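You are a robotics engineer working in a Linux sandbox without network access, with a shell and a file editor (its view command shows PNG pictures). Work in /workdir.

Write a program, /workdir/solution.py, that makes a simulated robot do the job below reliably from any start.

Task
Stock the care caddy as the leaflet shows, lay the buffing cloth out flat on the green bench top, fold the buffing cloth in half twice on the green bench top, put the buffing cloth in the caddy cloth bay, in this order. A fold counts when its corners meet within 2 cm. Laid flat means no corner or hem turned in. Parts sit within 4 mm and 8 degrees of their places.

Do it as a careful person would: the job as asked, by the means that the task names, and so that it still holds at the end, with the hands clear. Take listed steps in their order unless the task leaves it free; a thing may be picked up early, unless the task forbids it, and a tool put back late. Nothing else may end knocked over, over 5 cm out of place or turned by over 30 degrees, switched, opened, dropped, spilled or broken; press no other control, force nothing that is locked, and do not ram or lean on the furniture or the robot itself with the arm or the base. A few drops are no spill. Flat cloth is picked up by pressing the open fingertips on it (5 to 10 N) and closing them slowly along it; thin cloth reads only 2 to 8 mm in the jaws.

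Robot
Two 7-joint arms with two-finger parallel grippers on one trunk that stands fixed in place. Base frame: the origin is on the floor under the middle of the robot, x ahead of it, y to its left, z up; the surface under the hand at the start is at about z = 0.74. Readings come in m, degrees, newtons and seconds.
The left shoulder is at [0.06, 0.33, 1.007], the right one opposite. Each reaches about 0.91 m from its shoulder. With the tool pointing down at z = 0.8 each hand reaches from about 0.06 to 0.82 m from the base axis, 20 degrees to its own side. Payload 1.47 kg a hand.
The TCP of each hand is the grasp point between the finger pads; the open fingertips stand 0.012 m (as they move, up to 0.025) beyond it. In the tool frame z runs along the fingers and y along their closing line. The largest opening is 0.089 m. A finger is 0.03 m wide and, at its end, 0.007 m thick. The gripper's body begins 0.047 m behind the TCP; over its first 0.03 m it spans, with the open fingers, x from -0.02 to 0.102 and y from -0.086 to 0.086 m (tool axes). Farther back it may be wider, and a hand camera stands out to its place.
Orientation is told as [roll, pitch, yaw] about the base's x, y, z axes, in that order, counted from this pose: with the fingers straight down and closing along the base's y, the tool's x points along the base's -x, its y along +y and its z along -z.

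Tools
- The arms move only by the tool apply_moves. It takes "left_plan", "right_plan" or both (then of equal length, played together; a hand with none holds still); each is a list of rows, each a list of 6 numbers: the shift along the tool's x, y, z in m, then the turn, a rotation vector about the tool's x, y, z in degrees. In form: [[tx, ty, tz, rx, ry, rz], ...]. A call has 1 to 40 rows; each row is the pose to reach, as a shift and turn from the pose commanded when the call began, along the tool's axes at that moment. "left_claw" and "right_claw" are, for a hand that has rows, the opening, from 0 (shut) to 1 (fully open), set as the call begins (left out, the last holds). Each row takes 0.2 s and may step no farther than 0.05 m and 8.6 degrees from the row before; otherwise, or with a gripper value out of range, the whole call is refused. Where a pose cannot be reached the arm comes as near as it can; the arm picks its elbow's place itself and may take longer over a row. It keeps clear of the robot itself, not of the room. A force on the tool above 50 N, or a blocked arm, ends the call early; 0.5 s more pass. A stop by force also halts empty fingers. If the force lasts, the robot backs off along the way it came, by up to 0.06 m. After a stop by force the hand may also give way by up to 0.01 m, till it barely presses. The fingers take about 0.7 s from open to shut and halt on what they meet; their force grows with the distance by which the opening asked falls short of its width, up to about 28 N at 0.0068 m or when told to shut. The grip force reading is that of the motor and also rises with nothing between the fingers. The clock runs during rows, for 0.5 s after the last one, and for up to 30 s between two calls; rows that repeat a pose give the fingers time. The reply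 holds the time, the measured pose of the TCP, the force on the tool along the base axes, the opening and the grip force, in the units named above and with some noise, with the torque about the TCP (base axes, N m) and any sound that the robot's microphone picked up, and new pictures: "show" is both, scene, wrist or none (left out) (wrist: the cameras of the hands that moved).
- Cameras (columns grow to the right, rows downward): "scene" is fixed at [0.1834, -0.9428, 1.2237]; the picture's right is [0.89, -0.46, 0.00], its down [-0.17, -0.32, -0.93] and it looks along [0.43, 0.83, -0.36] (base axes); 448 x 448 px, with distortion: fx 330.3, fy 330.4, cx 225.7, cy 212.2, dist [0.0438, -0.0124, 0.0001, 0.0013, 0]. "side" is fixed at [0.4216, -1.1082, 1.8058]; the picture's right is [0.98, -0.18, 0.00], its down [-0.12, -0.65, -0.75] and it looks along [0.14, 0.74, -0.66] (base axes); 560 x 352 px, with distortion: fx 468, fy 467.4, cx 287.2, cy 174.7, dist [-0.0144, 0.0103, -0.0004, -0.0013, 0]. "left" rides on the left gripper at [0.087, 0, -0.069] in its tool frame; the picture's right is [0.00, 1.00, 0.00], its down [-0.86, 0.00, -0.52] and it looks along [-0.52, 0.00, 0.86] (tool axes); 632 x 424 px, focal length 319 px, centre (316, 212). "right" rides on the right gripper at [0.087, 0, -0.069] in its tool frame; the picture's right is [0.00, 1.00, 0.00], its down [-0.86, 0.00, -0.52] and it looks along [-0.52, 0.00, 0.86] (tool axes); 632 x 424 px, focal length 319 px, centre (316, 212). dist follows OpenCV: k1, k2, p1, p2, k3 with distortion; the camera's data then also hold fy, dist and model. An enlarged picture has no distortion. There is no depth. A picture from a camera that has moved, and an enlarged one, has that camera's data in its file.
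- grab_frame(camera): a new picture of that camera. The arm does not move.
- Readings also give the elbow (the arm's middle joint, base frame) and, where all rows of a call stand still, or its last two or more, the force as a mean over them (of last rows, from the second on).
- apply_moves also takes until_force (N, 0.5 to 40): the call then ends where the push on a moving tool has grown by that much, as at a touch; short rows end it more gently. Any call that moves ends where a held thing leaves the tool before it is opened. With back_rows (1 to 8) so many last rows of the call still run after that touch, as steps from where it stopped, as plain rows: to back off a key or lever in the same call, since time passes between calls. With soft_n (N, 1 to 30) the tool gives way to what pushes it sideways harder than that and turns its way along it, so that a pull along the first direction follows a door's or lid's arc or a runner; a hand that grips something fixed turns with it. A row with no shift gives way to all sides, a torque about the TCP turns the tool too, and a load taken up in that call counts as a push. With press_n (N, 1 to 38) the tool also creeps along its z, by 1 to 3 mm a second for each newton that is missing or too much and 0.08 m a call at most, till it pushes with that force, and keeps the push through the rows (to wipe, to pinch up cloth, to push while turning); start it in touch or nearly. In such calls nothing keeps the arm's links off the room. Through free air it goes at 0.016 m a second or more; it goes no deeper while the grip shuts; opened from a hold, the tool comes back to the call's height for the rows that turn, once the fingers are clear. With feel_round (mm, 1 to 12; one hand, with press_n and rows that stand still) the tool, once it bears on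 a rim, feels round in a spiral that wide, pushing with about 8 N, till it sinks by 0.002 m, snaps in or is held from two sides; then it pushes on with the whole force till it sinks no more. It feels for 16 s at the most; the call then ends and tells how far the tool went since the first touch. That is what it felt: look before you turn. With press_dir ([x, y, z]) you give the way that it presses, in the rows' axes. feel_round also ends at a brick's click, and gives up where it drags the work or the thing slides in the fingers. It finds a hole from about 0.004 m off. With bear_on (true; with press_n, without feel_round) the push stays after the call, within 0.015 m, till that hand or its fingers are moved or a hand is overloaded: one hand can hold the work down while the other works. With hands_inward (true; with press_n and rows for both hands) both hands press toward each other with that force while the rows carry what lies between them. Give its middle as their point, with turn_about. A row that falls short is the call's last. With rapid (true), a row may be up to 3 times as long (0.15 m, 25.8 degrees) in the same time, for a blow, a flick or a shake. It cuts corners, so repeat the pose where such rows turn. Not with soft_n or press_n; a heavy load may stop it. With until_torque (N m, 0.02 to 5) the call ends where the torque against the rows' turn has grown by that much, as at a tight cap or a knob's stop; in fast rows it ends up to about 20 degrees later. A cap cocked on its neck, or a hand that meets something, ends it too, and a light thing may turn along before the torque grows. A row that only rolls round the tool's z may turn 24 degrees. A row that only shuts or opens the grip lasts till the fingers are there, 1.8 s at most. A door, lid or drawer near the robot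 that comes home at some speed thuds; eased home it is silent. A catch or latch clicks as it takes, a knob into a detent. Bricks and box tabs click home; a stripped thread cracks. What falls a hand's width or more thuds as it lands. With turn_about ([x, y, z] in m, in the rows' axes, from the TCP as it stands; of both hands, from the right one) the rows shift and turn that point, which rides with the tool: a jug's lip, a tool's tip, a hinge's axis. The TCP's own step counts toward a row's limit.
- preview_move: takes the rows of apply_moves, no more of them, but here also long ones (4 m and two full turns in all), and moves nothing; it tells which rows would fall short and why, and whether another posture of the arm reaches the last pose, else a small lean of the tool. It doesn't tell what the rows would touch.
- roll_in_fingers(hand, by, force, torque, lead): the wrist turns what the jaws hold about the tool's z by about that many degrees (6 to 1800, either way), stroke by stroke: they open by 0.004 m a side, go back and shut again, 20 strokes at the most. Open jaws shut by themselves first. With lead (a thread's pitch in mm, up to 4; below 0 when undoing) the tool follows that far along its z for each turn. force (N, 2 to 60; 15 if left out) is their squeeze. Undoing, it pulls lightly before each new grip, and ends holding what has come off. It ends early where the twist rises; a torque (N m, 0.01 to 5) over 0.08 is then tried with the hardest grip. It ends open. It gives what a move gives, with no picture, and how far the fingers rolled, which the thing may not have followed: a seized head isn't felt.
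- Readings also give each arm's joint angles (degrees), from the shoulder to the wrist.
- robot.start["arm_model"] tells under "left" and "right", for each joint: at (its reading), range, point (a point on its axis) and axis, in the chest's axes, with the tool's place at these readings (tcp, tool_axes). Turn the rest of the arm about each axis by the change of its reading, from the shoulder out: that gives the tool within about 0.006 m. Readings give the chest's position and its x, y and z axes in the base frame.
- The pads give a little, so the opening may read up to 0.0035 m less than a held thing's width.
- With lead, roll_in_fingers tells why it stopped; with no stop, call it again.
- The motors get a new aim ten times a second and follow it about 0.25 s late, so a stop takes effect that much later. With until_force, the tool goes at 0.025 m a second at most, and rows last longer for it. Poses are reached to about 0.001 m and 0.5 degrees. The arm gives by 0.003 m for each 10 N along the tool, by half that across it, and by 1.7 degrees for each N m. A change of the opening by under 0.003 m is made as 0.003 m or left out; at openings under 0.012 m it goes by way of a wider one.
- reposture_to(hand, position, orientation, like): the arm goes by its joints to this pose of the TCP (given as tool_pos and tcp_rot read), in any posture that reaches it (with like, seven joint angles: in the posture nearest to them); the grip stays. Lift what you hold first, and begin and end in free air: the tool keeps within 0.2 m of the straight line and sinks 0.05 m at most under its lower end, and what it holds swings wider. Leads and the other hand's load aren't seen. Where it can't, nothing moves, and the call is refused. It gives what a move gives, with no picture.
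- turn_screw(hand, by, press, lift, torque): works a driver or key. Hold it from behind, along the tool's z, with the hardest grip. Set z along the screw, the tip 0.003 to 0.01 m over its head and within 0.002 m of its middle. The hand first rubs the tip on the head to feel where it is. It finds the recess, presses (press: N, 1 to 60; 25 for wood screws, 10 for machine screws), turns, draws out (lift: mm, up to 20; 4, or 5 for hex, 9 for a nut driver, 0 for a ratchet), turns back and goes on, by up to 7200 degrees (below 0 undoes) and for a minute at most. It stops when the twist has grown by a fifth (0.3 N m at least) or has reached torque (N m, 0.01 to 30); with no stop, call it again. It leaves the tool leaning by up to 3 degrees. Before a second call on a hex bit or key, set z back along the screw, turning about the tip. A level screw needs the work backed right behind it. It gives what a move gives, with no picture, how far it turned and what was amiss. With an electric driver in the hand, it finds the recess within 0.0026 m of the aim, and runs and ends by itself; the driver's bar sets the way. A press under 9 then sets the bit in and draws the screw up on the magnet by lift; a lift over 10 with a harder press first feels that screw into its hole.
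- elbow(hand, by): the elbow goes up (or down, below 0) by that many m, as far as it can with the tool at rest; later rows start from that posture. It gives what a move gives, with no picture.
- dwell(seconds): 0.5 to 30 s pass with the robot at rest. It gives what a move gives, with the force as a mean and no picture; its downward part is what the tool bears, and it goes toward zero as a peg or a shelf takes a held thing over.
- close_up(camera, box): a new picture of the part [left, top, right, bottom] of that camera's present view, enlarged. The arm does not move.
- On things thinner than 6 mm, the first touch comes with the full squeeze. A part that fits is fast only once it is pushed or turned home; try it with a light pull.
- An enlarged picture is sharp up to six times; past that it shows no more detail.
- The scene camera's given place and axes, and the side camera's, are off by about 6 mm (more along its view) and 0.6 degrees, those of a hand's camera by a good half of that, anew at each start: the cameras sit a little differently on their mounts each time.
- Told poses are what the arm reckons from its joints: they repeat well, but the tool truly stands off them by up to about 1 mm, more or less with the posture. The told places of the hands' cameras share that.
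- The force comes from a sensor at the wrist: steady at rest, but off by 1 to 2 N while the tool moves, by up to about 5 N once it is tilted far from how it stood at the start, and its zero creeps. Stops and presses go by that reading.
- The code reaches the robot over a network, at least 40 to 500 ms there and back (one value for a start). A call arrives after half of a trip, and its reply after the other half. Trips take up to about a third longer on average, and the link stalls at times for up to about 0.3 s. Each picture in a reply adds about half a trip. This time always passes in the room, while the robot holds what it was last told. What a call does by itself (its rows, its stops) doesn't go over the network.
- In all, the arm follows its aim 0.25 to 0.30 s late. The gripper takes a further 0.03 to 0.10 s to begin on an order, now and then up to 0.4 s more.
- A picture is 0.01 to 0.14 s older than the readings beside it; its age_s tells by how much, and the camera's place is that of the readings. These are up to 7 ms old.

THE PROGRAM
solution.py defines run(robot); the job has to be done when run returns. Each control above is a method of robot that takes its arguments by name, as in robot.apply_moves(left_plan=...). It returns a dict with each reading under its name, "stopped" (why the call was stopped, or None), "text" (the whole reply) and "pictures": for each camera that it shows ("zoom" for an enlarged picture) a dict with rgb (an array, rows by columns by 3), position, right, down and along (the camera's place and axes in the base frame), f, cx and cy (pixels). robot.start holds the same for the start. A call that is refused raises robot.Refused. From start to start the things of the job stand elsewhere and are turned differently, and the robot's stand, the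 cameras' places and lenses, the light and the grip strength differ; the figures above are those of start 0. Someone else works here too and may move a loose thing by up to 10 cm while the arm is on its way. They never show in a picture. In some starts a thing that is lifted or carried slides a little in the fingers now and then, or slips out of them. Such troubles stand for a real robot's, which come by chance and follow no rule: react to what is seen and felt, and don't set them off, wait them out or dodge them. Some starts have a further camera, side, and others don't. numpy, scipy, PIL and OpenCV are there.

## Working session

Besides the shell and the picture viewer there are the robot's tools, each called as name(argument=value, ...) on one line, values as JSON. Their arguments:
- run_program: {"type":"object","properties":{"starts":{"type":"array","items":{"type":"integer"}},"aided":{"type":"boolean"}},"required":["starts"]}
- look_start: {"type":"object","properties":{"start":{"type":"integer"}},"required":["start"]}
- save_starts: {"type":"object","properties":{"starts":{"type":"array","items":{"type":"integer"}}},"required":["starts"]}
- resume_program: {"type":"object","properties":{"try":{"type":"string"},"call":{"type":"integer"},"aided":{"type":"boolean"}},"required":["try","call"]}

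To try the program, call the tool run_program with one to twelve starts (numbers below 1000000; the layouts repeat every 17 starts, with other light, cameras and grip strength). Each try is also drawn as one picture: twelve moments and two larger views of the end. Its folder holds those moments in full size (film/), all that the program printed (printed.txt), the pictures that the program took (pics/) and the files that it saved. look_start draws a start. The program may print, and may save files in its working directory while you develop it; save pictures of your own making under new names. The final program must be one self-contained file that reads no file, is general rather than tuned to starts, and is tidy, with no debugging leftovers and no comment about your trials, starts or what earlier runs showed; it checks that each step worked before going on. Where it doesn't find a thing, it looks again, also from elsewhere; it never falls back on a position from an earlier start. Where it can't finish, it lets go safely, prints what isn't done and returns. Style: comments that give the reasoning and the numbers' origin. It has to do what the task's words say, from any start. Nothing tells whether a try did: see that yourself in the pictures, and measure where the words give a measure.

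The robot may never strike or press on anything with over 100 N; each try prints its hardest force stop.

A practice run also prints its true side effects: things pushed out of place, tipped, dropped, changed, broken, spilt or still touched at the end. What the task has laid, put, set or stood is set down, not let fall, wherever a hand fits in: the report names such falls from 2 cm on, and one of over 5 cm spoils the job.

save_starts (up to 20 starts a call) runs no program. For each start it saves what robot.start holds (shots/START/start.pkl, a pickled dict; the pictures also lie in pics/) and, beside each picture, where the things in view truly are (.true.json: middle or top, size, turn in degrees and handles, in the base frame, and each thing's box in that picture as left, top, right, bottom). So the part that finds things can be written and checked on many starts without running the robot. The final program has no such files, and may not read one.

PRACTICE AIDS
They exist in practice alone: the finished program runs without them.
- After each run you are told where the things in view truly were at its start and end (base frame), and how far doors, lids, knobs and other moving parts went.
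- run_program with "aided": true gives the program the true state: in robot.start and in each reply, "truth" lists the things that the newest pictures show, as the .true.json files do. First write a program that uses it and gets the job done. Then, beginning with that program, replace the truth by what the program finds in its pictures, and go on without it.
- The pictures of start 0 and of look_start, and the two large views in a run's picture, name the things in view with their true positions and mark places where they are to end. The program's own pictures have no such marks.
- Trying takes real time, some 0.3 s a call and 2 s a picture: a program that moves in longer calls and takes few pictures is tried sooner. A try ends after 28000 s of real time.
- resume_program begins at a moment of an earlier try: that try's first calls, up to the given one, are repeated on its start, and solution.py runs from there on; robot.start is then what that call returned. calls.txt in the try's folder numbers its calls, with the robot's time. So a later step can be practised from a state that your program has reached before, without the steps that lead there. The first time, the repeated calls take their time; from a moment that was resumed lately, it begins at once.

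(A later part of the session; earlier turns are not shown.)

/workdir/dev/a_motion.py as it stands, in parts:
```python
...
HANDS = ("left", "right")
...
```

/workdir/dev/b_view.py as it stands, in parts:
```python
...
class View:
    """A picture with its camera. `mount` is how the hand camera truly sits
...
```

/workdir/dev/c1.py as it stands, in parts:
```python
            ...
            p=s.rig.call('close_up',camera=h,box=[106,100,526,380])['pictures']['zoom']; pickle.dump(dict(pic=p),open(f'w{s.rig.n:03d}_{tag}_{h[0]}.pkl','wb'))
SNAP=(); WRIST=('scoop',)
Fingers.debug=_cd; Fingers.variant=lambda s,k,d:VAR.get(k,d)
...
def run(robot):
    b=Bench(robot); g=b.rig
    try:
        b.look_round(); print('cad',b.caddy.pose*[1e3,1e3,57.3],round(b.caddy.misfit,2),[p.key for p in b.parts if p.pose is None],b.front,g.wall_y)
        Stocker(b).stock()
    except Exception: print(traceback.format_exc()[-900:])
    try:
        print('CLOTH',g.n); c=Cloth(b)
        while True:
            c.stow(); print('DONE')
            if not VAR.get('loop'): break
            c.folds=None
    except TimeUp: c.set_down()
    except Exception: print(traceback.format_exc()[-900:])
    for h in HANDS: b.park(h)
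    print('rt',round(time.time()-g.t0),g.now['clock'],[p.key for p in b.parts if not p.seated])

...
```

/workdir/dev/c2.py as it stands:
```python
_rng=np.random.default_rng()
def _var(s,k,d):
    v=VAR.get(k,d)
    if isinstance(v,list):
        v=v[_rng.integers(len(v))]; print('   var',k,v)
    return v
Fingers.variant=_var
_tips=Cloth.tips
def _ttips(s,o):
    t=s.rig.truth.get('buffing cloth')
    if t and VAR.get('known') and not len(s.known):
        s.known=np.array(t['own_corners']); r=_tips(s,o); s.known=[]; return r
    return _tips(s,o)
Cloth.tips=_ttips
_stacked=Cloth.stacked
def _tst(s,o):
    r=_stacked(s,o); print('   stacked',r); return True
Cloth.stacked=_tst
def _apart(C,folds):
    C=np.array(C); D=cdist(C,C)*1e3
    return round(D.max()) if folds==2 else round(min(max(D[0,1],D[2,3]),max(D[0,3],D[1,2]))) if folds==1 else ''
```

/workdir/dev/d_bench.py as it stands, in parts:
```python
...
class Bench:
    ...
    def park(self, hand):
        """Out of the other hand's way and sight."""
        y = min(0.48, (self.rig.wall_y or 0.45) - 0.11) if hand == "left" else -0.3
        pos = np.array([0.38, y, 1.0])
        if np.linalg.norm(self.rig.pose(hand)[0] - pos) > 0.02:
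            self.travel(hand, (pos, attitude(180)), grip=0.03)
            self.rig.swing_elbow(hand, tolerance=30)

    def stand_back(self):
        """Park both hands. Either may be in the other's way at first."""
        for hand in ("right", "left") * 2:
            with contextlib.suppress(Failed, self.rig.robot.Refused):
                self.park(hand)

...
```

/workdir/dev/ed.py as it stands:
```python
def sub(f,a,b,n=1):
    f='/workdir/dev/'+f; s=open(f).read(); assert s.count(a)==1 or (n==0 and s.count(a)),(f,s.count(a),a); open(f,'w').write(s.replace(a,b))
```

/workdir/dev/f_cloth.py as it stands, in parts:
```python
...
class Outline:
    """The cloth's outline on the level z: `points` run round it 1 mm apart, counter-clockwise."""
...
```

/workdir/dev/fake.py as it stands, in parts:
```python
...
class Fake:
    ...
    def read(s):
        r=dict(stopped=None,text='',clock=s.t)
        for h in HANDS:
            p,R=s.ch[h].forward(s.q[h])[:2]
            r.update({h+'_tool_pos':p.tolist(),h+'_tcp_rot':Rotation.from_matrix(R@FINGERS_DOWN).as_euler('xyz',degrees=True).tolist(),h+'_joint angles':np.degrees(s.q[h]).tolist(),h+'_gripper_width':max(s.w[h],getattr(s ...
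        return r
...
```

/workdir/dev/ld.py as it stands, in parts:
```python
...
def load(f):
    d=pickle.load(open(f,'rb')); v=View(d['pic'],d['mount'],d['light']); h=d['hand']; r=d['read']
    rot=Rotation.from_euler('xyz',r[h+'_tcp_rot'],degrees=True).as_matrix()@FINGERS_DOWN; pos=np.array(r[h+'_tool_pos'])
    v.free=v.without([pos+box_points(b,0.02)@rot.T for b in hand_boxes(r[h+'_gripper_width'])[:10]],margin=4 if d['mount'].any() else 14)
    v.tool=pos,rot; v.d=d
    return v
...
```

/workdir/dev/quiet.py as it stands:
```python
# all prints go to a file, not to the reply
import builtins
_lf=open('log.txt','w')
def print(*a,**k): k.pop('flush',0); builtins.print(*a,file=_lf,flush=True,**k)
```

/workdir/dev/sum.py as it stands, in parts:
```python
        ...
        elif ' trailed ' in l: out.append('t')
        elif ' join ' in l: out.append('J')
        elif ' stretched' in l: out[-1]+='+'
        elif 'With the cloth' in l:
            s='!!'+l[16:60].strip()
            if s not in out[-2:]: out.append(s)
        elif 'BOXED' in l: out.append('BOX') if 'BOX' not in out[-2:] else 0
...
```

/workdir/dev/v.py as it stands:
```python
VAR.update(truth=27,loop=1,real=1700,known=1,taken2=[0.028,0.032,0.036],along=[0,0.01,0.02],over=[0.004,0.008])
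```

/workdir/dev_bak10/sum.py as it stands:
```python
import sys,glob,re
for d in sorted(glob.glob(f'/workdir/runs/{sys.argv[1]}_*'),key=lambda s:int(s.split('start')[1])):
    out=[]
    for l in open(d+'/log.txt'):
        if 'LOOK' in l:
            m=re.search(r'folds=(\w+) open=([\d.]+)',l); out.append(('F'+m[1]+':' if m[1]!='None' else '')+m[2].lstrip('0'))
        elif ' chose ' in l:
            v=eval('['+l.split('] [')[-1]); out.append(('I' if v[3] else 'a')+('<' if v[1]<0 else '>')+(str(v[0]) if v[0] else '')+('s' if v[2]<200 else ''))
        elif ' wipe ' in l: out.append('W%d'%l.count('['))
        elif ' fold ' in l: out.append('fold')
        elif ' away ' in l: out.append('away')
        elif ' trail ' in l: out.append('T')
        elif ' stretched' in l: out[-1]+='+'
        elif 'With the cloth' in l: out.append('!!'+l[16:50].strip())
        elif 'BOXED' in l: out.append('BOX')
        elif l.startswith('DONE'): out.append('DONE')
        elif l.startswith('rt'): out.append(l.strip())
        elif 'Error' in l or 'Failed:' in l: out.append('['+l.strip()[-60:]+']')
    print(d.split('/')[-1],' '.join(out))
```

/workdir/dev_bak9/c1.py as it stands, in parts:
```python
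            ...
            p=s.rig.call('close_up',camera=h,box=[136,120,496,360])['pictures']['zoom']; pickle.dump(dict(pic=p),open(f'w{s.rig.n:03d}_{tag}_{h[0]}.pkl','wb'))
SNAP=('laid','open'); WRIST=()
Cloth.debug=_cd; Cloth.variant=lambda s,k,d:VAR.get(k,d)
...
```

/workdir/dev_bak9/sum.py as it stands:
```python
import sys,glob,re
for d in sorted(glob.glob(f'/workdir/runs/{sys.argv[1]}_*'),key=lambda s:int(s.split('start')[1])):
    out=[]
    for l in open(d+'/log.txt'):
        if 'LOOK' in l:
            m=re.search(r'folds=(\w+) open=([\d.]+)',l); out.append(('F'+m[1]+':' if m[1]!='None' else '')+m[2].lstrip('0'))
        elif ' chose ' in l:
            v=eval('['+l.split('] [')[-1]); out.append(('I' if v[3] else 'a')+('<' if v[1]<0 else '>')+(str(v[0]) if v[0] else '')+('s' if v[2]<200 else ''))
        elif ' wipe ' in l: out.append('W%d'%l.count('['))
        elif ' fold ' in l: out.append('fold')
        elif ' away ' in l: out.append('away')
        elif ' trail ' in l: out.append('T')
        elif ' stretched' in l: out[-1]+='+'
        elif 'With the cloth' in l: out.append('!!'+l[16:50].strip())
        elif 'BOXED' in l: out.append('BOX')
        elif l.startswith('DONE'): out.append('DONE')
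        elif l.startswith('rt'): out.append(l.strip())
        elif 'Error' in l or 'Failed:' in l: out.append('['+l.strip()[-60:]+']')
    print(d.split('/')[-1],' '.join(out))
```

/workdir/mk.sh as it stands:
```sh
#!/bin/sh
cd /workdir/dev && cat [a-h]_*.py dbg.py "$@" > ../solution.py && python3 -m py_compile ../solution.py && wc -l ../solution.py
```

```bash
cd /workdir; python3 - <<'EOF'
exec(open('/workdir/dev/ed.py').read())
sub('d_bench.py','if hand == "left" else -0.3\n','if hand == "left" else -0.42\n')
sub('c1.py',"    for h in HANDS: b.park(h)\n","    b.stand_back()\n")
sub('c1.py',"WRIST=('scoop',)","WRIST=()")
sub('sum.py',"        elif ' join ' in l: out.append('J')","        elif ' join ' in l: out.append('J')\n        elif ' shift [' in l: out.append('S')\n        elif ' raised ' in l: out.append('r'+l.split('[')[-1].strip()[:-1])\n        elif ' scoop ' in l: out.append('w'+'/'.join(re.findall(r' w([\\d.]+)',l)))\n        elif 'stacked' in l: out.append('st'+l.split()[-1][0])")
EOF
W=d python3 dev/t_plan.py 0 | tail -3 | cut -c1-200
cat > /tmp/t.py <<'EOF'
import glob,pickle,sys
exec(''.join(open(f).read() for f in sorted(glob.glob('/workdir/dev/[a-h]_*.py'))))
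new=Outline.paint
ns={}; exec(''.join(open(f).read() for f in sorted(glob.glob('/workdir/dev_bak13/[a-h]_*.py'))),ns); old=ns['Outline'].paint
n=0
for f in sorted(glob.glob('/workdir/runs/100_*/p*r.pkl'))[::3]:
    d=pickle.load(open(f,'rb'))
    if d['who']!='look' or d['pic']['f']<330: continue
    v=View(d['pic'],d['mount'],spare_light=d['light']); m=np.ones(v.rgb.shape[:2],np.float32)
    a,b=old(v,m,m<0),new(v,m,m<0); n+=1
    if a is not None and (b is None or abs(b.sum()/a.sum()-1)>0.003): print(f,None if b is None else round(b.sum()/a.sum(),3))
print(n)
EOF
python3 /tmp/t.py
```

```text
  draw view r [ 0.06 -0.08]  trail [0, 900]   l:yaw135 ln0 sw-60   l:yaw170 ln0 sw-34 -> None cpu0.9 sim37 rep5
  tail view r [ 0.06 -0.08]  join [900]   r:yaw170 ln0 sw-2 span0.32   l:yaw180 ln0 sw-34 -> None cpu1.4 sim31 rep2
  apex view l [ 0.06 -0.  ]  join [900]   l:yaw133 ln0 sw-56 span0.26   l:yaw90 ln0 sw-45 r:yaw130 ln0 sw4 -> None cpu2.4 sim36 rep4 holding []
/workdir/runs/100_start51/p206r.pkl 0.994
/workdir/runs/100_start51/p439r.pkl 0.992
/workdir/runs/100_start53/p156r.pkl 0.974
/workdir/runs/100_start53/p189r.pkl 0.997
/workdir/runs/100_start53/p308r.pkl 0.964
/workdir/runs/100_start54/p429r.pkl 0.993
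/workdir/runs/100_start55/p342r.pkl 0.988
/workdir/runs/100_start56/p215r.pkl 0.996
/workdir/runs/100_start58/p267r.pkl 0.981
/workdir/runs/100_start58/p322r.pkl 0.993
/workdir/runs/100_start59/p130r.pkl 0.982
/workdir/runs/100_start59/p337r.pkl 0.976
/workdir/runs/100_start61/p155r.pkl 0.969
/workdir/runs/100_start62/p128r.pkl 0.95
/workdir/runs/100_start62/p269r.pkl 0.989
/workdir/runs/100_start63/p143r.pkl 0.977
68
```

```bash
cd /workdir; cat > /tmp/t.py <<'EOF'
import glob,pickle,sys
exec(''.join(open(f).read() for f in sorted(glob.glob('/workdir/dev/[a-h]_*.py'))))
new=Outline.paint
ns={}; exec(''.join(open(f).read() for f in sorted(glob.glob('/workdir/dev_bak13/[a-h]_*.py'))),ns); old=ns['Outline'].paint
T=[]
for f in '53/p156r 53/p308r 58/p267r 59/p337r 61/p155r 62/p128r 63/p143r 59/p130r'.split():
    d=pickle.load(open(f'/workdir/runs/100_start{f}.pkl','rb'))
    v=View(d['pic'],d['mount'],spare_light=d['light']); m=np.ones(v.rgb.shape[:2],np.float32)
    a,b=old(v,m,m<0),new(v,m,m<0); im=np.array(d['pic']['rgb']).copy(); im[(a>0)&(b==0)]=(255,0,255)
    k=330/max(im.shape[:2]); im=cv2.resize(im,None,fx=k,fy=k); o=np.zeros((330,330,3),np.uint8); o[:im.shape[0],:im.shape[1]]=im; T.append(o)
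cv2.imwrite('/workdir/v/a.png',np.vstack([np.hstack(T[:4]),np.hstack(T[4:])])[...,::-1])
EOF
python3 /tmp/t.py
```

```text
(no output)
```

View /workdir/v/a.png

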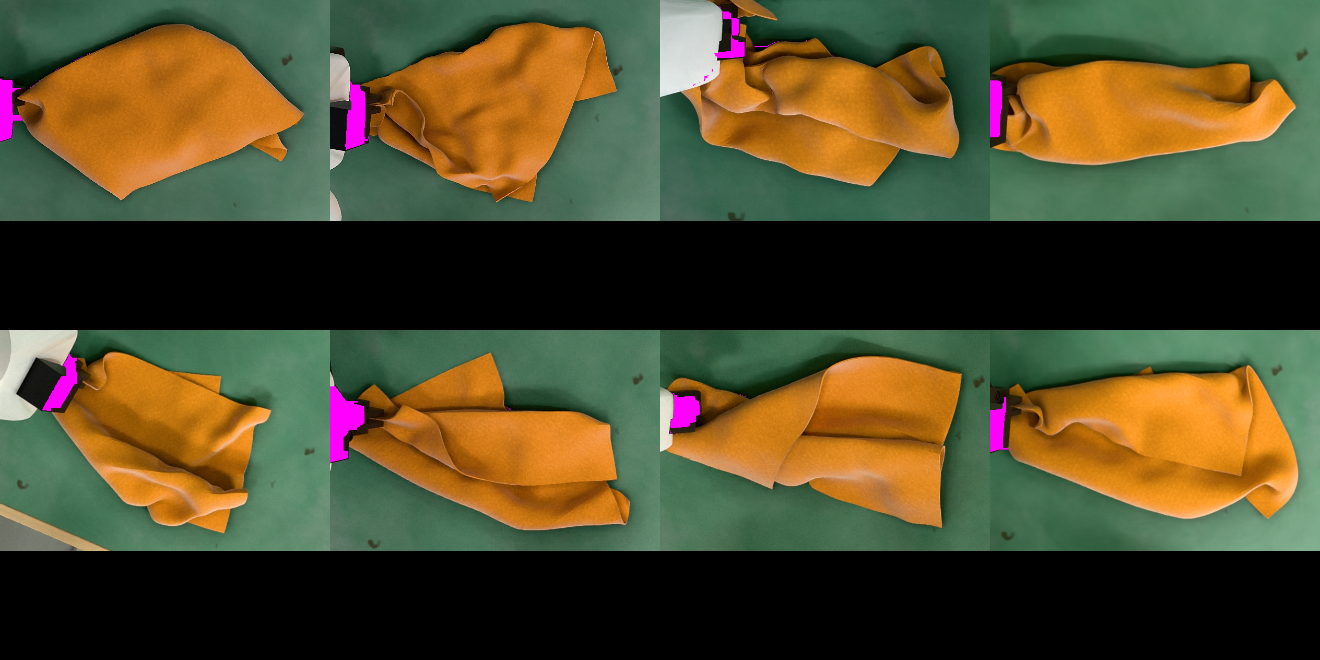

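```bash
cd /workdir; echo "VAR.update(truth=27,loop=1,real=1600,taken2=[0.026,0.03],along=[0,0.015],over=[0.004,0.008],higher=[(1,0.012),(0.0012,0.03),(0.002,0.05)])" > dev/v.py; ./mk.sh quiet.py r1.py c1.py c2.py v.py
```

```text
2961 ../solution.py
```

run_program(starts=[68,69,70,71,73,75,76,78,79,80,82,83], aided=true)

```text
start 68: the program ran to its end; ended at 1095 s after 577 calls; force stops 0; side effects: none; picture: runs/101_start68/film.png
truly, at the start (base frame, m): guitar polish bottle middle [0.393, -0.368, 0.796], turned -91.0 degrees; lemon oil bottle middle [0.301, -0.284, 0.789], turned 161.0 degrees; fret paste tin middle [0.343, -0.108, 0.753], turned 46.0 degrees; string cleaner stick middle [0.376, -0.268, 0.78], turned 46.0 degrees; fret eraser middle [0.445, 0.059, 0.754], turned -123.0 degrees; dusting brush middle [0.466, -0.008, 0.79], turned -83.0 degrees; buffing cloth middle [0.529, 0.203, 0.759], its own corners [[0.486, 0.209, 0.741], [0.553, 0.142, 0.741], [0.571, 0.15, 0.801], [0.548, 0.329, 0.742]], 25% lying open; green bench top top [0.677, 0.035, 0.74], turned 90.0 degrees; caddy cloth bay top [0.532, -0.136, 0.746], turned 90.0 degrees; care caddy middle [0.532, -0.202, 0.757], turned -90.0 degrees
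truly, at the end (base frame, m): guitar polish bottle middle [0.599, -0.33, 0.804], turned -92.0 degrees; lemon oil bottle middle [0.599, -0.261, 0.797], turned 161.0 degrees; fret paste tin middle [0.531, -0.329, 0.775], turned 136.0 degrees; string cleaner stick middle [0.537, -0.262, 0.788], turned 45.0 degrees; fret eraser middle [0.466, -0.327, 0.774], turned -90.0 degrees; dusting brush middle [0.472, -0.259, 0.798], turned -43.0 degrees; buffing cloth middle [0.451, 0.162, 0.742], its own corners [[0.593, 0.311, 0.741], [0.333, 0.276, 0.742], [0.315, 0.012, 0.754], [0.602, 0.024, 0.741]], 97% lying open; green bench top top [0.677, 0.035, 0.74], turned 90.0 degrees; caddy cloth bay top [0.532, -0.136, 0.746], turned 90.0 degrees; care caddy middle [0.532, -0.202, 0.757], turned -90.0 degrees; preamp valve middle [0.631, -0.66, 0.786], turned -90.0 degrees; power valve middle [0.695, -0.66, 0.801], turned -90.0 degrees; preamp valve middle [0.631, -0.724, 0.786], turned -90.0 degrees

start 69: the program ran to its end; ended at 852 s after 468 calls; force stops 0; side effects: none; picture: runs/101_start69/film.png
truly, at the start (base frame, m): guitar polish bottle middle [0.472, -0.277, 0.796], turned -102.0 degrees; lemon oil bottle middle [0.44, -0.167, 0.789], turned 165.0 degrees; fret paste tin middle [0.452, 0.079, 0.753], turned -10.0 degrees; string cleaner stick middle [0.455, -0.377, 0.78], turned -75.0 degrees; fret eraser middle [0.649, 0.032, 0.754], turned 3.0 degrees; dusting brush middle [0.504, -0.018, 0.79], turned -80.0 degrees; buffing cloth middle [0.573, 0.195, 0.76], its own corners [[0.522, 0.193, 0.741], [0.558, 0.101, 0.741], [0.502, 0.182, 0.759], [0.661, 0.281, 0.741]], 21% lying open; green bench top top [0.777, 0.035,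 0.74], turned 90.0 degrees; caddy cloth bay top [0.632, -0.136, 0.746], turned 90.0 degrees; care caddy middle [0.632, -0.202, 0.757], turned -90.0 degrees
truly, at the end (base frame, m): guitar polish bottle middle [0.699, -0.33, 0.804], turned -102.0 degrees; lemon oil bottle middle [0.699, -0.261, 0.797], turned -135.0 degrees; fret paste tin middle [0.632, -0.328, 0.775], turned 149.0 degrees; string cleaner stick middle [0.636, -0.261, 0.788], turned -155.0 degrees; fret eraser middle [0.567, -0.327, 0.774], turned 90.0 degrees; dusting brush middle [0.572, -0.259, 0.798], turned -120.0 degrees; buffing cloth middle [0.656, 0.16, 0.744], its own corners [[0.712, 0.009, 0.744], [0.697, 0.022, 0.747], [0.726, 0.294, 0.76], [0.74, 0.295, 0.742]], 49% lying open; green bench top top [0.777, 0.035, 0.74], turned 90.0 degrees; caddy cloth bay top [0.632, -0.136, 0.746], turned 90.0 degrees; care caddy middle [0.632, -0.202, 0.757], turned -90.0 degrees

start 70: the program ran to its end; ended at 1090 s after 642 calls; force stops 0; side effects: none; picture: runs/101_start70/film.png
truly, at the start (base frame, m): guitar polish bottle middle [0.354, -0.129, 0.796], turned 0.0 degrees; lemon oil bottle middle [0.486, 0.029, 0.789], turned -49.0 degrees; fret paste tin middle [0.429, -0.204, 0.753], turned -172.0 degrees; string cleaner stick middle [0.405, -0.314, 0.78], turned -56.0 degrees; fret eraser middle [0.359, 0.0, 0.754], turned -66.0 degrees; dusting brush middle [0.546, 0.051, 0.79], turned -124.0 degrees; buffing cloth middle [0.515, 0.221, 0.758], its own corners [[0.478, 0.229, 0.741], [0.504, 0.122, 0.741], [0.451, 0.195, 0.745], [0.596, 0.329, 0.741]], 23% lying open; green bench top top [0.727, 0.035, 0.74], turned 90.0 degrees; caddy cloth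 bay top [0.582, -0.136, 0.746], turned 90.0 degrees; care caddy middle [0.582, -0.202, 0.757], turned -90.0 degrees
truly, at the end (base frame, m): guitar polish bottle middle [0.649, -0.33, 0.804], turned -1.0 degrees; lemon oil bottle middle [0.647, -0.261, 0.797], turned 10.0 degrees; fret paste tin middle [0.582, -0.329, 0.775], turned -92.0 degrees; string cleaner stick middle [0.586, -0.262, 0.788], turned -56.0 degrees; fret eraser middle [0.515, -0.328, 0.774], turned -90.0 degrees; dusting brush middle [0.521, -0.26, 0.798], turned -84.0 degrees; buffing cloth middle [0.616, 0.162, 0.743], its own corners [[0.686, 0.31, 0.749], [0.695, 0.025, 0.743], [0.676, 0.019, 0.752], [0.673, 0.305, 0.748]], 50% lying open; green bench top top [0.727, 0.035, 0.74], turned 90.0 degrees; caddy cloth bay top [0.582, -0.136, 0.746], turned 90.0 degrees; care caddy middle [0.582, -0.202, 0.757], turned -90.0 degrees

start 71: the program ran to its end; ended at 624 s after 298 calls; force stops 0; side effects: none; picture: runs/101_start71/film.png
truly, at the start (base frame, m): guitar polish bottle middle [0.301, -0.248, 0.796], turned -48.0 degrees; lemon oil bottle middle [0.368, -0.177, 0.789], turned 104.0 degrees; fret paste tin middle [0.392, 0.165, 0.753], turned 108.0 degrees; string cleaner stick middle [0.344, -0.328, 0.78], turned 72.0 degrees; fret eraser middle [0.383, -0.397, 0.754], turned -46.0 degrees; dusting brush middle [0.424, 0.021, 0.79], turned -87.0 degrees; buffing cloth middle [0.555, 0.188, 0.762], its own corners [[0.511, 0.191, 0.741], [0.57, 0.113, 0.741], [0.512, 0.174, 0.767], [0.63, 0.291, 0.741]], 23% lying open; green bench top top [0.677, 0.035, 0.74], turned 90.0 degrees; caddy cloth bay top [0.532, -0.136, 0.746], turned 90.0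 degrees; care caddy middle [0.532, -0.202, 0.757], turned -90.0 degrees
truly, at the end (base frame, m): guitar polish bottle middle [0.599, -0.33, 0.804], turned -48.0 degrees; lemon oil bottle middle [0.599, -0.261, 0.797], turned 166.0 degrees; fret paste tin middle [0.532, -0.328, 0.775], turned -172.0 degrees; string cleaner stick middle [0.536, -0.262, 0.788], turned 72.0 degrees; fret eraser middle [0.465, -0.329, 0.774], turned -90.0 degrees; dusting brush middle [0.472, -0.259, 0.798], turned -38.0 degrees; buffing cloth middle [0.432, 0.26, 0.757], its own corners [[0.496, 0.35, 0.748], [0.405, 0.237, 0.741], [0.508, 0.33, 0.775], [0.435, 0.149, 0.741]], 20% lying open; green bench top top [0.677, 0.035, 0.74], turned 90.0 degrees; caddy cloth bay top [0.532, -0.136, 0.746], turned 90.0 degrees; care caddy middle [0.532, -0.202, 0.757], turned -90.0 degrees; preamp valve middle [0.631, -0.66, 0.786], turned -90.0 degrees; power valve middle [0.695, -0.66, 0.801], turned -90.0 degrees; preamp valve middle [0.631, -0.724, 0.786], turned -90.0 degrees

start 73: the program ran to its end; ended at 871 s after 483 calls; force stops 0; side effects: none; picture: runs/101_start73/film.png
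truly, at the start (base frame, m): guitar polish bottle middle [0.313, -0.271, 0.796], turned -43.0 degrees; lemon oil bottle middle [0.381, -0.307, 0.789], turned 110.0 degrees; fret paste tin middle [0.362, -0.105, 0.753], turned -145.0 degrees; string cleaner stick middle [0.324, -0.195, 0.78], turned -144.0 degrees; fret eraser middle [0.461, 0.058, 0.754], turned -138.0 degrees; dusting brush middle [0.373, -0.033, 0.79], turned -64.0 degrees; buffing cloth middle [0.484, 0.199, 0.76], its own corners [[0.437, 0.175, 0.741], [0.488, 0.11, 0.741], [0.421, 0.15, 0.763], [0.538, 0.288, 0.744]], 21% lying open; green bench top top [0.677, 0.085, 0.74], turned 90.0 degrees; caddy cloth bay top [0.532, -0.086, 0.746], turned 90.0 degrees; care caddy middle [0.532, -0.152, 0.757], turned -90.0 degrees; care kit leaflet middle [0.835, -0.106, 0.873], turned -90.0 degrees
truly, at the end (base frame, m): guitar polish bottle middle [0.599, -0.279, 0.804], turned -43.0 degrees; lemon oil bottle middle [0.598, -0.211, 0.797], turned 170.0 degrees; fret paste tin middle [0.531, -0.279, 0.775], turned -54.0 degrees; string cleaner stick middle [0.535, -0.212, 0.788], turned -144.0 degrees; fret eraser middle [0.466, -0.277, 0.774], turned -90.0 degrees; dusting brush middle [0.472, -0.21, 0.798], turned -104.0 degrees; buffing cloth middle [0.469, 0.212, 0.742], its own corners [[0.611, 0.066, 0.748], [0.616, 0.36, 0.744], [0.327, 0.354, 0.743], [0.323, 0.064, 0.741]], 97% lying open; green bench top top [0.677, 0.085, 0.74], turned 90.0 degrees; caddy cloth bay top [0.532, -0.086, 0.746], turned 90.0 degrees; care caddy middle [0.532, -0.152, 0.757], turned -90.0 degrees; preamp valve middle [0.631, -0.61, 0.786], turned -90.0 degrees; preamp valve middle [0.631, -0.674, 0.786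], turned -90.0 degrees; power valve middle [0.695, -0.61, 0.801], turned -90.0 degrees

start 75: the program ran to its end; ended at 958 s after 526 calls; force stops 0; side effects: none; picture: runs/101_start75/film.png
truly, at the start (base frame, m): guitar polish bottle middle [0.365, -0.163, 0.796], turned -120.0 degrees; lemon oil bottle middle [0.333, -0.273, 0.789], turned 77.0 degrees; fret paste tin middle [0.32, 0.146, 0.753], turned -50.0 degrees; string cleaner stick middle [0.285, -0.28, 0.78], turned -107.0 degrees; fret eraser middle [0.343, -0.029, 0.754], turned 161.0 degrees; dusting brush middle [0.342, 0.026, 0.79], turned -79.0 degrees; buffing cloth middle [0.458, 0.246, 0.763], its own corners [[0.409, 0.25, 0.741], [0.428, 0.142, 0.741], [0.392, 0.236, 0.796], [0.547, 0.356, 0.741]], 23% lying open; green bench top top [0.678, 0.135, 0.74], turned 90.0 degrees; caddy cloth bay top [0.532, -0.036, 0.746], turned 90.0 degrees; care caddy middle [0.532, -0.102, 0.757], turned -90.0 degrees; care kit leaflet middle [0.841, -0.05, 0.873], turned -89.0 degrees
truly, at the end (base frame, m): guitar polish bottle middle [0.598, -0.23, 0.804], turned -121.0 degrees; lemon oil bottle middle [0.598, -0.162, 0.797], turned 136.0 degrees; fret paste tin middle [0.531, -0.231, 0.775], turned 43.0 degrees; string cleaner stick middle [0.536, -0.161, 0.788], turned 173.0 degrees; fret eraser middle [0.467, -0.229, 0.774], turned 90.0 degrees; dusting brush middle [0.473, -0.16, 0.798], turned -80.0 degrees; buffing cloth middle [0.497, 0.272, 0.742], its own corners [[0.608, 0.401, 0.765], [0.571, 0.118, 0.744], [0.338, 0.143, 0.741], [0.377, 0.431, 0.741]], 89% lying open; green bench top top [0.678, 0.135, 0.74], turned 90.0 degrees; caddy cloth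 bay top [0.532, -0.036, 0.746], turned 90.0 degrees; preamp valve middle [0.631, -0.56, 0.786], turned -90.0 degrees; preamp valve middle [0.631, -0.624, 0.786], turned -90.0 degrees; power valve middle [0.695, -0.56, 0.801], turned -90.0 degrees; care caddy middle [0.532, -0.102, 0.757], turned -90.0 degrees; preamp valve middle [0.695, -0.624, 0.786], turned -90.0 degrees; valve rack middle [0.695, -0.592, 0.751], turned -90.0 degrees; power valve middle [0.759, -0.56, 0.801], turned -90.0 degrees

start 76: the program ran to its end; ended at 1062 s after 543 calls; force stops 0; side effects: none; picture: runs/101_start76/film.png
truly, at the start (base frame, m): guitar polish bottle middle [0.425, -0.294, 0.796], turned 102.0 degrees; lemon oil bottle middle [0.397, -0.032, 0.789], turned 66.0 degrees; fret paste tin middle [0.39, -0.108, 0.753], turned -176.0 degrees; string cleaner stick middle [0.447, -0.206, 0.78], turned 14.0 degrees; fret eraser middle [0.354, -0.169, 0.754], turned 158.0 degrees; dusting brush middle [0.397, 0.1, 0.79], turned -61.0 degrees; buffing cloth middle [0.532, 0.272, 0.762], its own corners [[0.488, 0.279, 0.741], [0.52, 0.2, 0.741], [0.488, 0.265, 0.787], [0.623, 0.382, 0.742]], 22% lying open; green bench top top [0.727, 0.085, 0.74], turned 90.0 degrees; caddy cloth bay top [0.582, -0.086, 0.746], turned 90.0 degrees; care caddy middle [0.582, -0.152, 0.757], turned -90.0 degrees; care kit leaflet middle [0.813, -0.124, 0.873], turned -94.0 degrees
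truly, at the end (base frame, m): guitar polish bottle middle [0.649, -0.281, 0.804], turned 104.0 degrees; lemon oil bottle middle [0.649, -0.213, 0.797], turned 76.0 degrees; fret paste tin middle [0.584, -0.28, 0.775], turned -96.0 degrees; string cleaner stick middle [0.586, -0.212, 0.788], turned 16.0 degrees; fret eraser middle [0.516, -0.281, 0.774], turned 91.0 degrees; dusting brush middle [0.523, -0.213, 0.798], turned -31.0 degrees; buffing cloth middle [0.533, 0.26, 0.752], its own corners [[0.453, 0.405, 0.75], [0.509, 0.262, 0.75], [0.574, 0.107, 0.757], [0.537, 0.187, 0.751]], 34% lying open; green bench top top [0.727, 0.085, 0.74], turned 90.0 degrees; caddy cloth bay top [0.581, -0.087, 0.746], turned 91.0 degrees; care caddy middle [0.582, -0.153, 0.757], turned -89.0 degrees; preamp valve middle [0.681, -0.61, 0.786], turned -90.0 degrees; preamp valve middle [0.681, -0.674, 0.786], turned -90.0 degrees

start 78: the program ran to its end; ended at 942 s after 481 calls; force stops 0; side effects: none; picture: runs/101_start78/film.png
truly, at the start (base frame, m): guitar polish bottle middle [0.478, -0.105, 0.796], turned 101.0 degrees; lemon oil bottle middle [0.519, -0.294, 0.789], turned -167.0 degrees; fret paste tin middle [0.491, 0.04, 0.753], turned 52.0 degrees; string cleaner stick middle [0.526, -0.358, 0.78], turned -166.0 degrees; fret eraser middle [0.538, -0.179, 0.754], turned 72.0 degrees; dusting brush middle [0.545, -0.052, 0.79], turned -72.0 degrees; buffing cloth middle [0.668, 0.249, 0.762], its own corners [[0.618, 0.238, 0.741], [0.677, 0.16, 0.741], [0.611, 0.212, 0.769], [0.735, 0.334, 0.743]], 19% lying open; green bench top top [0.827, 0.035, 0.74], turned 90.0 degrees; caddy cloth bay top [0.682, -0.136, 0.746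], turned 90.0 degrees; care caddy middle [0.682, -0.202, 0.757], turned -90.0 degrees
truly, at the end (base frame, m): guitar polish bottle middle [0.749, -0.33, 0.804], turned 102.0 degrees; lemon oil bottle middle [0.748, -0.263, 0.797], turned 153.0 degrees; fret paste tin middle [0.682, -0.329, 0.775], turned 3.0 degrees; string cleaner stick middle [0.685, -0.262, 0.788], turned 115.0 degrees; fret eraser middle [0.616, -0.328, 0.774], turned 90.0 degrees; dusting brush middle [0.622, -0.26, 0.798], turned -111.0 degrees; buffing cloth middle [0.722, 0.167, 0.743], its own corners [[0.803, 0.301, 0.746], [0.768, 0.025, 0.744], [0.785, 0.014, 0.744], [0.802, 0.306, 0.741]], 50% lying open; green bench top top [0.827, 0.035, 0.74], turned 90.0 degrees; caddy cloth bay top [0.682, -0.136, 0.746], turned 90.0 degrees; care caddy middle [0.682, -0.202, 0.757], turned -90.0 degrees

start 79: the program ran to its end; ended at 980 s after 552 calls; force stops 0; side effects: none; picture: runs/101_start79/film.png
truly, at the start (base frame, m): guitar polish bottle middle [0.443, -0.049, 0.796], turned -155.0 degrees; lemon oil bottle middle [0.441, -0.231, 0.789], turned -49.0 degrees; fret paste tin middle [0.618, 0.106, 0.753], turned 8.0 degrees; string cleaner stick middle [0.498, -0.102, 0.78], turned 164.0 degrees; fret eraser middle [0.412, 0.017, 0.754], turned -49.0 degrees; dusting brush middle [0.511, 0.123, 0.79], turned -92.0 degrees; buffing cloth middle [0.629, 0.312, 0.758], its own corners [[0.574, 0.296, 0.741], [0.619, 0.217, 0.741], [0.667, 0.203, 0.744], [0.677, 0.419, 0.742]], 27% lying open; green bench top top [0.777, 0.135, 0.74], turned 90.0 degrees; caddy cloth bay top [0.632, -0.036, 0.746], turned 90.0 degrees; care caddy middle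 [0.632, -0.102, 0.757], turned -90.0 degrees
truly, at the end (base frame, m): guitar polish bottle middle [0.698, -0.229, 0.804], turned -156.0 degrees; lemon oil bottle middle [0.699, -0.162, 0.797], turned 10.0 degrees; fret paste tin middle [0.633, -0.23, 0.775], turned 87.0 degrees; string cleaner stick middle [0.636, -0.162, 0.788], turned 164.0 degrees; fret eraser middle [0.565, -0.227, 0.774], turned -90.0 degrees; dusting brush middle [0.572, -0.16, 0.798], turned -52.0 degrees; buffing cloth middle [0.461, 0.273, 0.75], its own corners [[0.419, 0.135, 0.746], [0.515, 0.39, 0.742], [0.515, 0.405, 0.782], [0.431, 0.142, 0.747]], 26% lying open; green bench top top [0.777, 0.135, 0.74], turned 90.0 degrees; caddy cloth bay top [0.632, -0.036, 0.746], turned 90.0 degrees; preamp valve middle [0.731, -0.56, 0.786], turned -90.0 degrees; care caddy middle [0.632, -0.102, 0.757], turned -90.0 degrees

start 80: the program ran to its end; ended at 1180 s after 559 calls; force stops 2, the hardest at 50 N; side effects: none; picture: runs/101_start80/film.png
truly, at the start (base frame, m): guitar polish bottle middle [0.301, -0.18, 0.796], turned 37.0 degrees; lemon oil bottle middle [0.37, -0.057, 0.789], turned 36.0 degrees; fret paste tin middle [0.308, 0.042, 0.753], turned 35.0 degrees; string cleaner stick middle [0.31, -0.047, 0.78], turned 146.0 degrees; fret eraser middle [0.356, 0.217, 0.754], turned -167.0 degrees; dusting brush middle [0.421, 0.234, 0.79], turned -113.0 degrees; buffing cloth middle [0.554, 0.369, 0.765], its own corners [[0.507, 0.347, 0.741], [0.6, 0.295, 0.741], [0.508, 0.337, 0.797], [0.563, 0.488, 0.741]], 19% lying open; green bench top top [0.677, 0.235, 0.74], turned 90.0 degrees; caddy cloth bay top [0.532, 0.064, 0.746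], turned 90.0 degrees; care caddy middle [0.532, -0.002, 0.757], turned -90.0 degrees; care kit leaflet middle [0.813, 0.094, 0.873], turned -70.0 degrees
truly, at the end (base frame, m): guitar polish bottle middle [0.595, -0.129, 0.804], turned 34.0 degrees; lemon oil bottle middle [0.598, -0.06, 0.797], turned 53.0 degrees; fret paste tin middle [0.53, -0.127, 0.775], turned 132.0 degrees; string cleaner stick middle [0.536, -0.056, 0.788], turned 136.0 degrees; fret eraser middle [0.463, -0.122, 0.774], turned -92.0 degrees; dusting brush middle [0.472, -0.054, 0.798], turned -121.0 degrees; buffing cloth middle [0.569, 0.373, 0.749], its own corners [[0.597, 0.536, 0.741], [0.487, 0.461, 0.752], [0.566, 0.187, 0.741], [0.514, 0.33, 0.741]], 40% lying open; green bench top top [0.677, 0.235, 0.74], turned 90.0 degrees; caddy cloth bay top [0.536, 0.069, 0.746], turned 88.0 degrees; preamp valve middle [0.631, -0.46, 0.786], turned -90.0 degrees; preamp valve middle [0.631, -0.524, 0.786], turned -90.0 degrees; power valve middle [0.695, -0.46, 0.801], turned -90.0 degrees; preamp valve middle [0.695, -0.524, 0.786], turned -90.0 degrees; valve rack middle [0.695, -0.492, 0.751], turned -90.0 degrees; power valve middle [0.759, -0.46, 0.801], turned -90.0 degrees; rectifier valve middle [0.759, -0.524, 0.793], turned -90.0 degrees

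start 82: the program ran to its end; ended at 971 s after 497 calls; force stops 0; side effects: none; picture: runs/101_start82/film.png
truly, at the start (base frame, m): guitar polish bottle middle [0.514, -0.398, 0.796], turned -117.0 degrees; lemon oil bottle middle [0.544, -0.291, 0.789], turned 84.0 degrees; fret paste tin middle [0.502, -0.145, 0.753], turned -29.0 degrees; string cleaner stick middle [0.48, -0.262, 0.78], turned -48.0 degrees; fret eraser middle [0.54, -0.241, 0.754], turned -159.0 degrees; dusting brush middle [0.477, -0.01, 0.79], turned -126.0 degrees; buffing cloth middle [0.665, 0.206, 0.757], its own corners [[0.62, 0.21, 0.741], [0.648, 0.113, 0.741], [0.64, 0.216, 0.748], [0.681, 0.338, 0.741]], 22% lying open; green bench top top [0.827, 0.035, 0.74], turned 90.0 degrees; caddy cloth bay top [0.682, -0.136, 0.746], turned 90.0 degrees; care caddy middle [0.682, -0.202, 0.757], turned -90.0 degrees
truly, at the end (base frame, m): guitar polish bottle middle [0.748, -0.33, 0.804], turned -117.0 degrees; lemon oil bottle middle [0.748, -0.261, 0.797], turned 144.0 degrees; fret paste tin middle [0.681, -0.331, 0.775], turned 32.0 degrees; string cleaner stick middle [0.685, -0.262, 0.788], turned -48.0 degrees; fret eraser middle [0.617, -0.328, 0.774], turned -90.0 degrees; dusting brush middle [0.623, -0.26, 0.798], turned -166.0 degrees; buffing cloth middle [0.513, 0.138, 0.749], its own corners [[0.523, 0.267, 0.761], [0.536, 0.263, 0.757], [0.396, 0.083, 0.747], [0.549, -0.001, 0.748]], 39% lying open; green bench top top [0.827, 0.035, 0.74], turned 90.0 degrees; caddy cloth bay top [0.682, -0.136, 0.746], turned 90.0 degrees; care caddy middle [0.682, -0.202, 0.757], turned -90.0 degrees

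start 83: the program ran to its end; ended at 853 s after 383 calls; force stops 0; side effects: none; picture: runs/101_start83/film.png
truly, at the start (base frame, m): guitar polish bottle middle [0.327, -0.288, 0.796], turned 5.0 degrees; lemon oil bottle middle [0.269, -0.314, 0.789], turned 17.0 degrees; fret paste tin middle [0.312, -0.213, 0.753], turned -35.0 degrees; string cleaner stick middle [0.241, -0.244, 0.78], turned -46.0 degrees; fret eraser middle [0.261, -0.005, 0.754], turned 46.0 degrees; dusting brush middle [0.355, 0.096, 0.79], turned -52.0 degrees; buffing cloth middle [0.472, 0.24, 0.764], its own corners [[0.431, 0.229, 0.741], [0.485, 0.145, 0.741], [0.425, 0.237, 0.784], [0.522, 0.361, 0.741]], 19% lying open; green bench top top [0.627, 0.085, 0.74], turned 90.0 degrees; caddy cloth bay top [0.482, -0.086, 0.746], turned 90.0 degrees; care caddy middle [0.482, -0.152, 0.757], turned -90.0 degrees; care kit leaflet middle [0.746, 0.042, 0.873], turned -85.0 degrees
truly, at the end (base frame, m): guitar polish bottle middle [0.548, -0.279, 0.804], turned 5.0 degrees; lemon oil bottle middle [0.548, -0.212, 0.797], turned 57.0 degrees; fret paste tin middle [0.482, -0.28, 0.775], turned 65.0 degrees; string cleaner stick middle [0.485, -0.212, 0.788], turned 55.0 degrees; fret eraser middle [0.416, -0.278, 0.774], turned 90.0 degrees; dusting brush middle [0.423, -0.21, 0.798], turned -92.0 degrees; buffing cloth middle [0.484, 0.222, 0.748], its own corners [[0.519, 0.363, 0.763], [0.364, 0.219, 0.741], [0.502, 0.043, 0.742], [0.425, 0.229, 0.743]], 43% lying open; green bench top top [0.627, 0.085, 0.74], turned 90.0 degrees; caddy cloth bay top [0.482, -0.086, 0.746], turned 90.0 degrees; care caddy middle [0.482, -0.152, 0.757],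 turned -90.0 degrees; preamp valve middle [0.581, -0.61, 0.786], turned -90.0 degrees; power valve middle [0.645, -0.61, 0.801], turned -90.0 degrees; preamp valve middle [0.581, -0.674, 0.786], turned -90.0 degrees; preamp valve middle [0.645, -0.674, 0.786], turned -90.0 degrees; power valve middle [0.709, -0.61, 0.801], turned -90.0 degrees; valve rack middle [0.645, -0.642, 0.751], turned -90.0 degrees
```

```bash
cd /workdir; python3 dev/sum.py 101
```

```text
101_start68 .26 T t .19 .23 T t .35 J+ .40 I>c+ .39 I>c+ .85 .90 S .90 S .90 S .90 W2 .97 W2 .98 W1 .99 I<+ .86 W2 .97 S .98 S .98 S .98 W2 .98 I<+ .85 W2 .99 W1++ .98 S .97 S .97 S .98 W1 .98 I<+ BOX .85 W2 BOX .99 rt 1617 1094.7 []
101_start69 .21 T t .16 .23 T t .30 J+ .30 J+ .40 T t .28 .31 T t .26 J .27 J+ .58 J .52 J+ .31 .43 T t .39 J+ .48 J+ .84 I>c+ .85 W2 .97 W2 .95 S .98* fold w2.4/2.4 F1:(23)* rt 1667 851.8 []
101_start70 .24 T t .16 .23 T t .29 J+ .25 .37 T t .39 .43 I< BOX+ .80 I>c+ .73 W2 .91 W2 .96 S .99* fold w2.1/2.1 F1:(31)* W2 F1:(31) W1+++ F1:(32)* I<+ .75 .88 W1 .89 W1 .89 I>c+ .87 W2 1.00* fold w0.0/0.0 F0:1.00* fold w1.5/2.4 F1:(14)* again w7.2 w3.3 r667 F1:(27)* again w2.7 r659 F1:(22)* rt 1618 1090.3 []
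101_start71 .23 T t .30 J .27 J .28 J+ .31 .42 I>+ .26 J .25 J .25 J+ .22 T t .17 .21 T t .16 rt 1619 624.2 []
101_start73 .21 T t .13 .22 T t .37 J+ .79 I>+ .70 I>+ .64 I>+ .52 I<+ .51 J+ .44 J+ .80 I>c+ .88 S .87 S .87 S .87 W2 .89 W1 .88 I<+ .75 W2 .81 W1 .88 S .98 S .98 S .98 rt 1625 871.3 []
101_start75 .24 T t .56 J .58 J+ .53 .55 I>c+ .87 W2 .99 S 1.00* fold w1.9/2.3 F1:(15)* again w1.9 F1:(21)* again w8.0 w1.9 F1:(47)* W1 F1:(29)* W2 F1:(18)* again w1.9 F1:(21)* I<+ .86 1.00* fold w1.9/1.9 F1:(18)* again w2.7 r624 F1:(19)* again w2.7 r53 F2:(121) T t .33 J+ .48 J+ .83 I>c+ .90 rt 1690 957.9 []
101_start76 .21 T t .43 J+ .58 I>+ .64 J+ .79 I>+ .87 W2 .95 W1 .96 I>+ .82 W2 .86 W2 .98* S .98* fold w7.2/2.0 w2.0 F1:(27)* again w2.9 r0 F2:(71)* T t .23 J+ .21 T t .30 rt 1687 1061.7 []
101_start78 .19 T t .39 J+ .40 .45 I>c+ .57 I>+ .36 T t .38 J .38 J+ .51 J+ .83 I>c+ .85 W2++++ .91 W1 .98 W1 .98 W1 !!there is no clear way for the left arm. .98 I>c+ .87 W2 1.00 W1+ 1.00* fold w2.3/2.3 F1:(15)* again w3.6 r917 F1:(20)* rt 1624 941.9 []
101_start79 .26 T t .43 J+ .39 J+ .73 I>c+ .87 W2+++ .97 W1 .97 W1 .97 I>c+ .90 S .91 W1 .92 W1 1.00* fold w2.3/1.9 F1:(17)* again w1.9 F1:(16)* again w8.4 w2.3 F1:(13)* again w2.3 F1:(17)* again w2.3 F1:(14)* I<+ .32 I>c+ .42 a<+ .38 I<+ .20 rt 1708 979.5 []
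101_start80 .20 T t .37 J+ .34 .43 I<+ .55 .59 T t .47 J+ .48 J+ .66 I> .66 I<+ .61 I< .61 I>+ .40 rt 1675 1180.0 []
101_start82 .22 T t .21 .26 T t .24 J .25 J+ .30 .38 T t .54 J+ .50 J+ .79 I>c+ .87 W1 .90 W1 .96 W1 .98* fold w1.9/1.9 F1:(29)* W1 !!there is no clear way for the left arm. F1:(29)* W1 F1:(27)* again w8.3 w1.9++ F1:(27)* again w2.9 r765+ F1:(28)* a<+ BOX .49 I>c+ .48 a<+ .34 rt 1615 970.9 []
101_start83 .20 T t .26 J .28 J+ .35 I> .38 T t .27 J .27 J+ .33 I>s+ .28 .30 T t .21 J !!there is no clear way for the right arm. .24 T t .22 .27 T t .25 .30 T t .33 .40 T t .36 J+ .39 rt 1723 853.2 []
```

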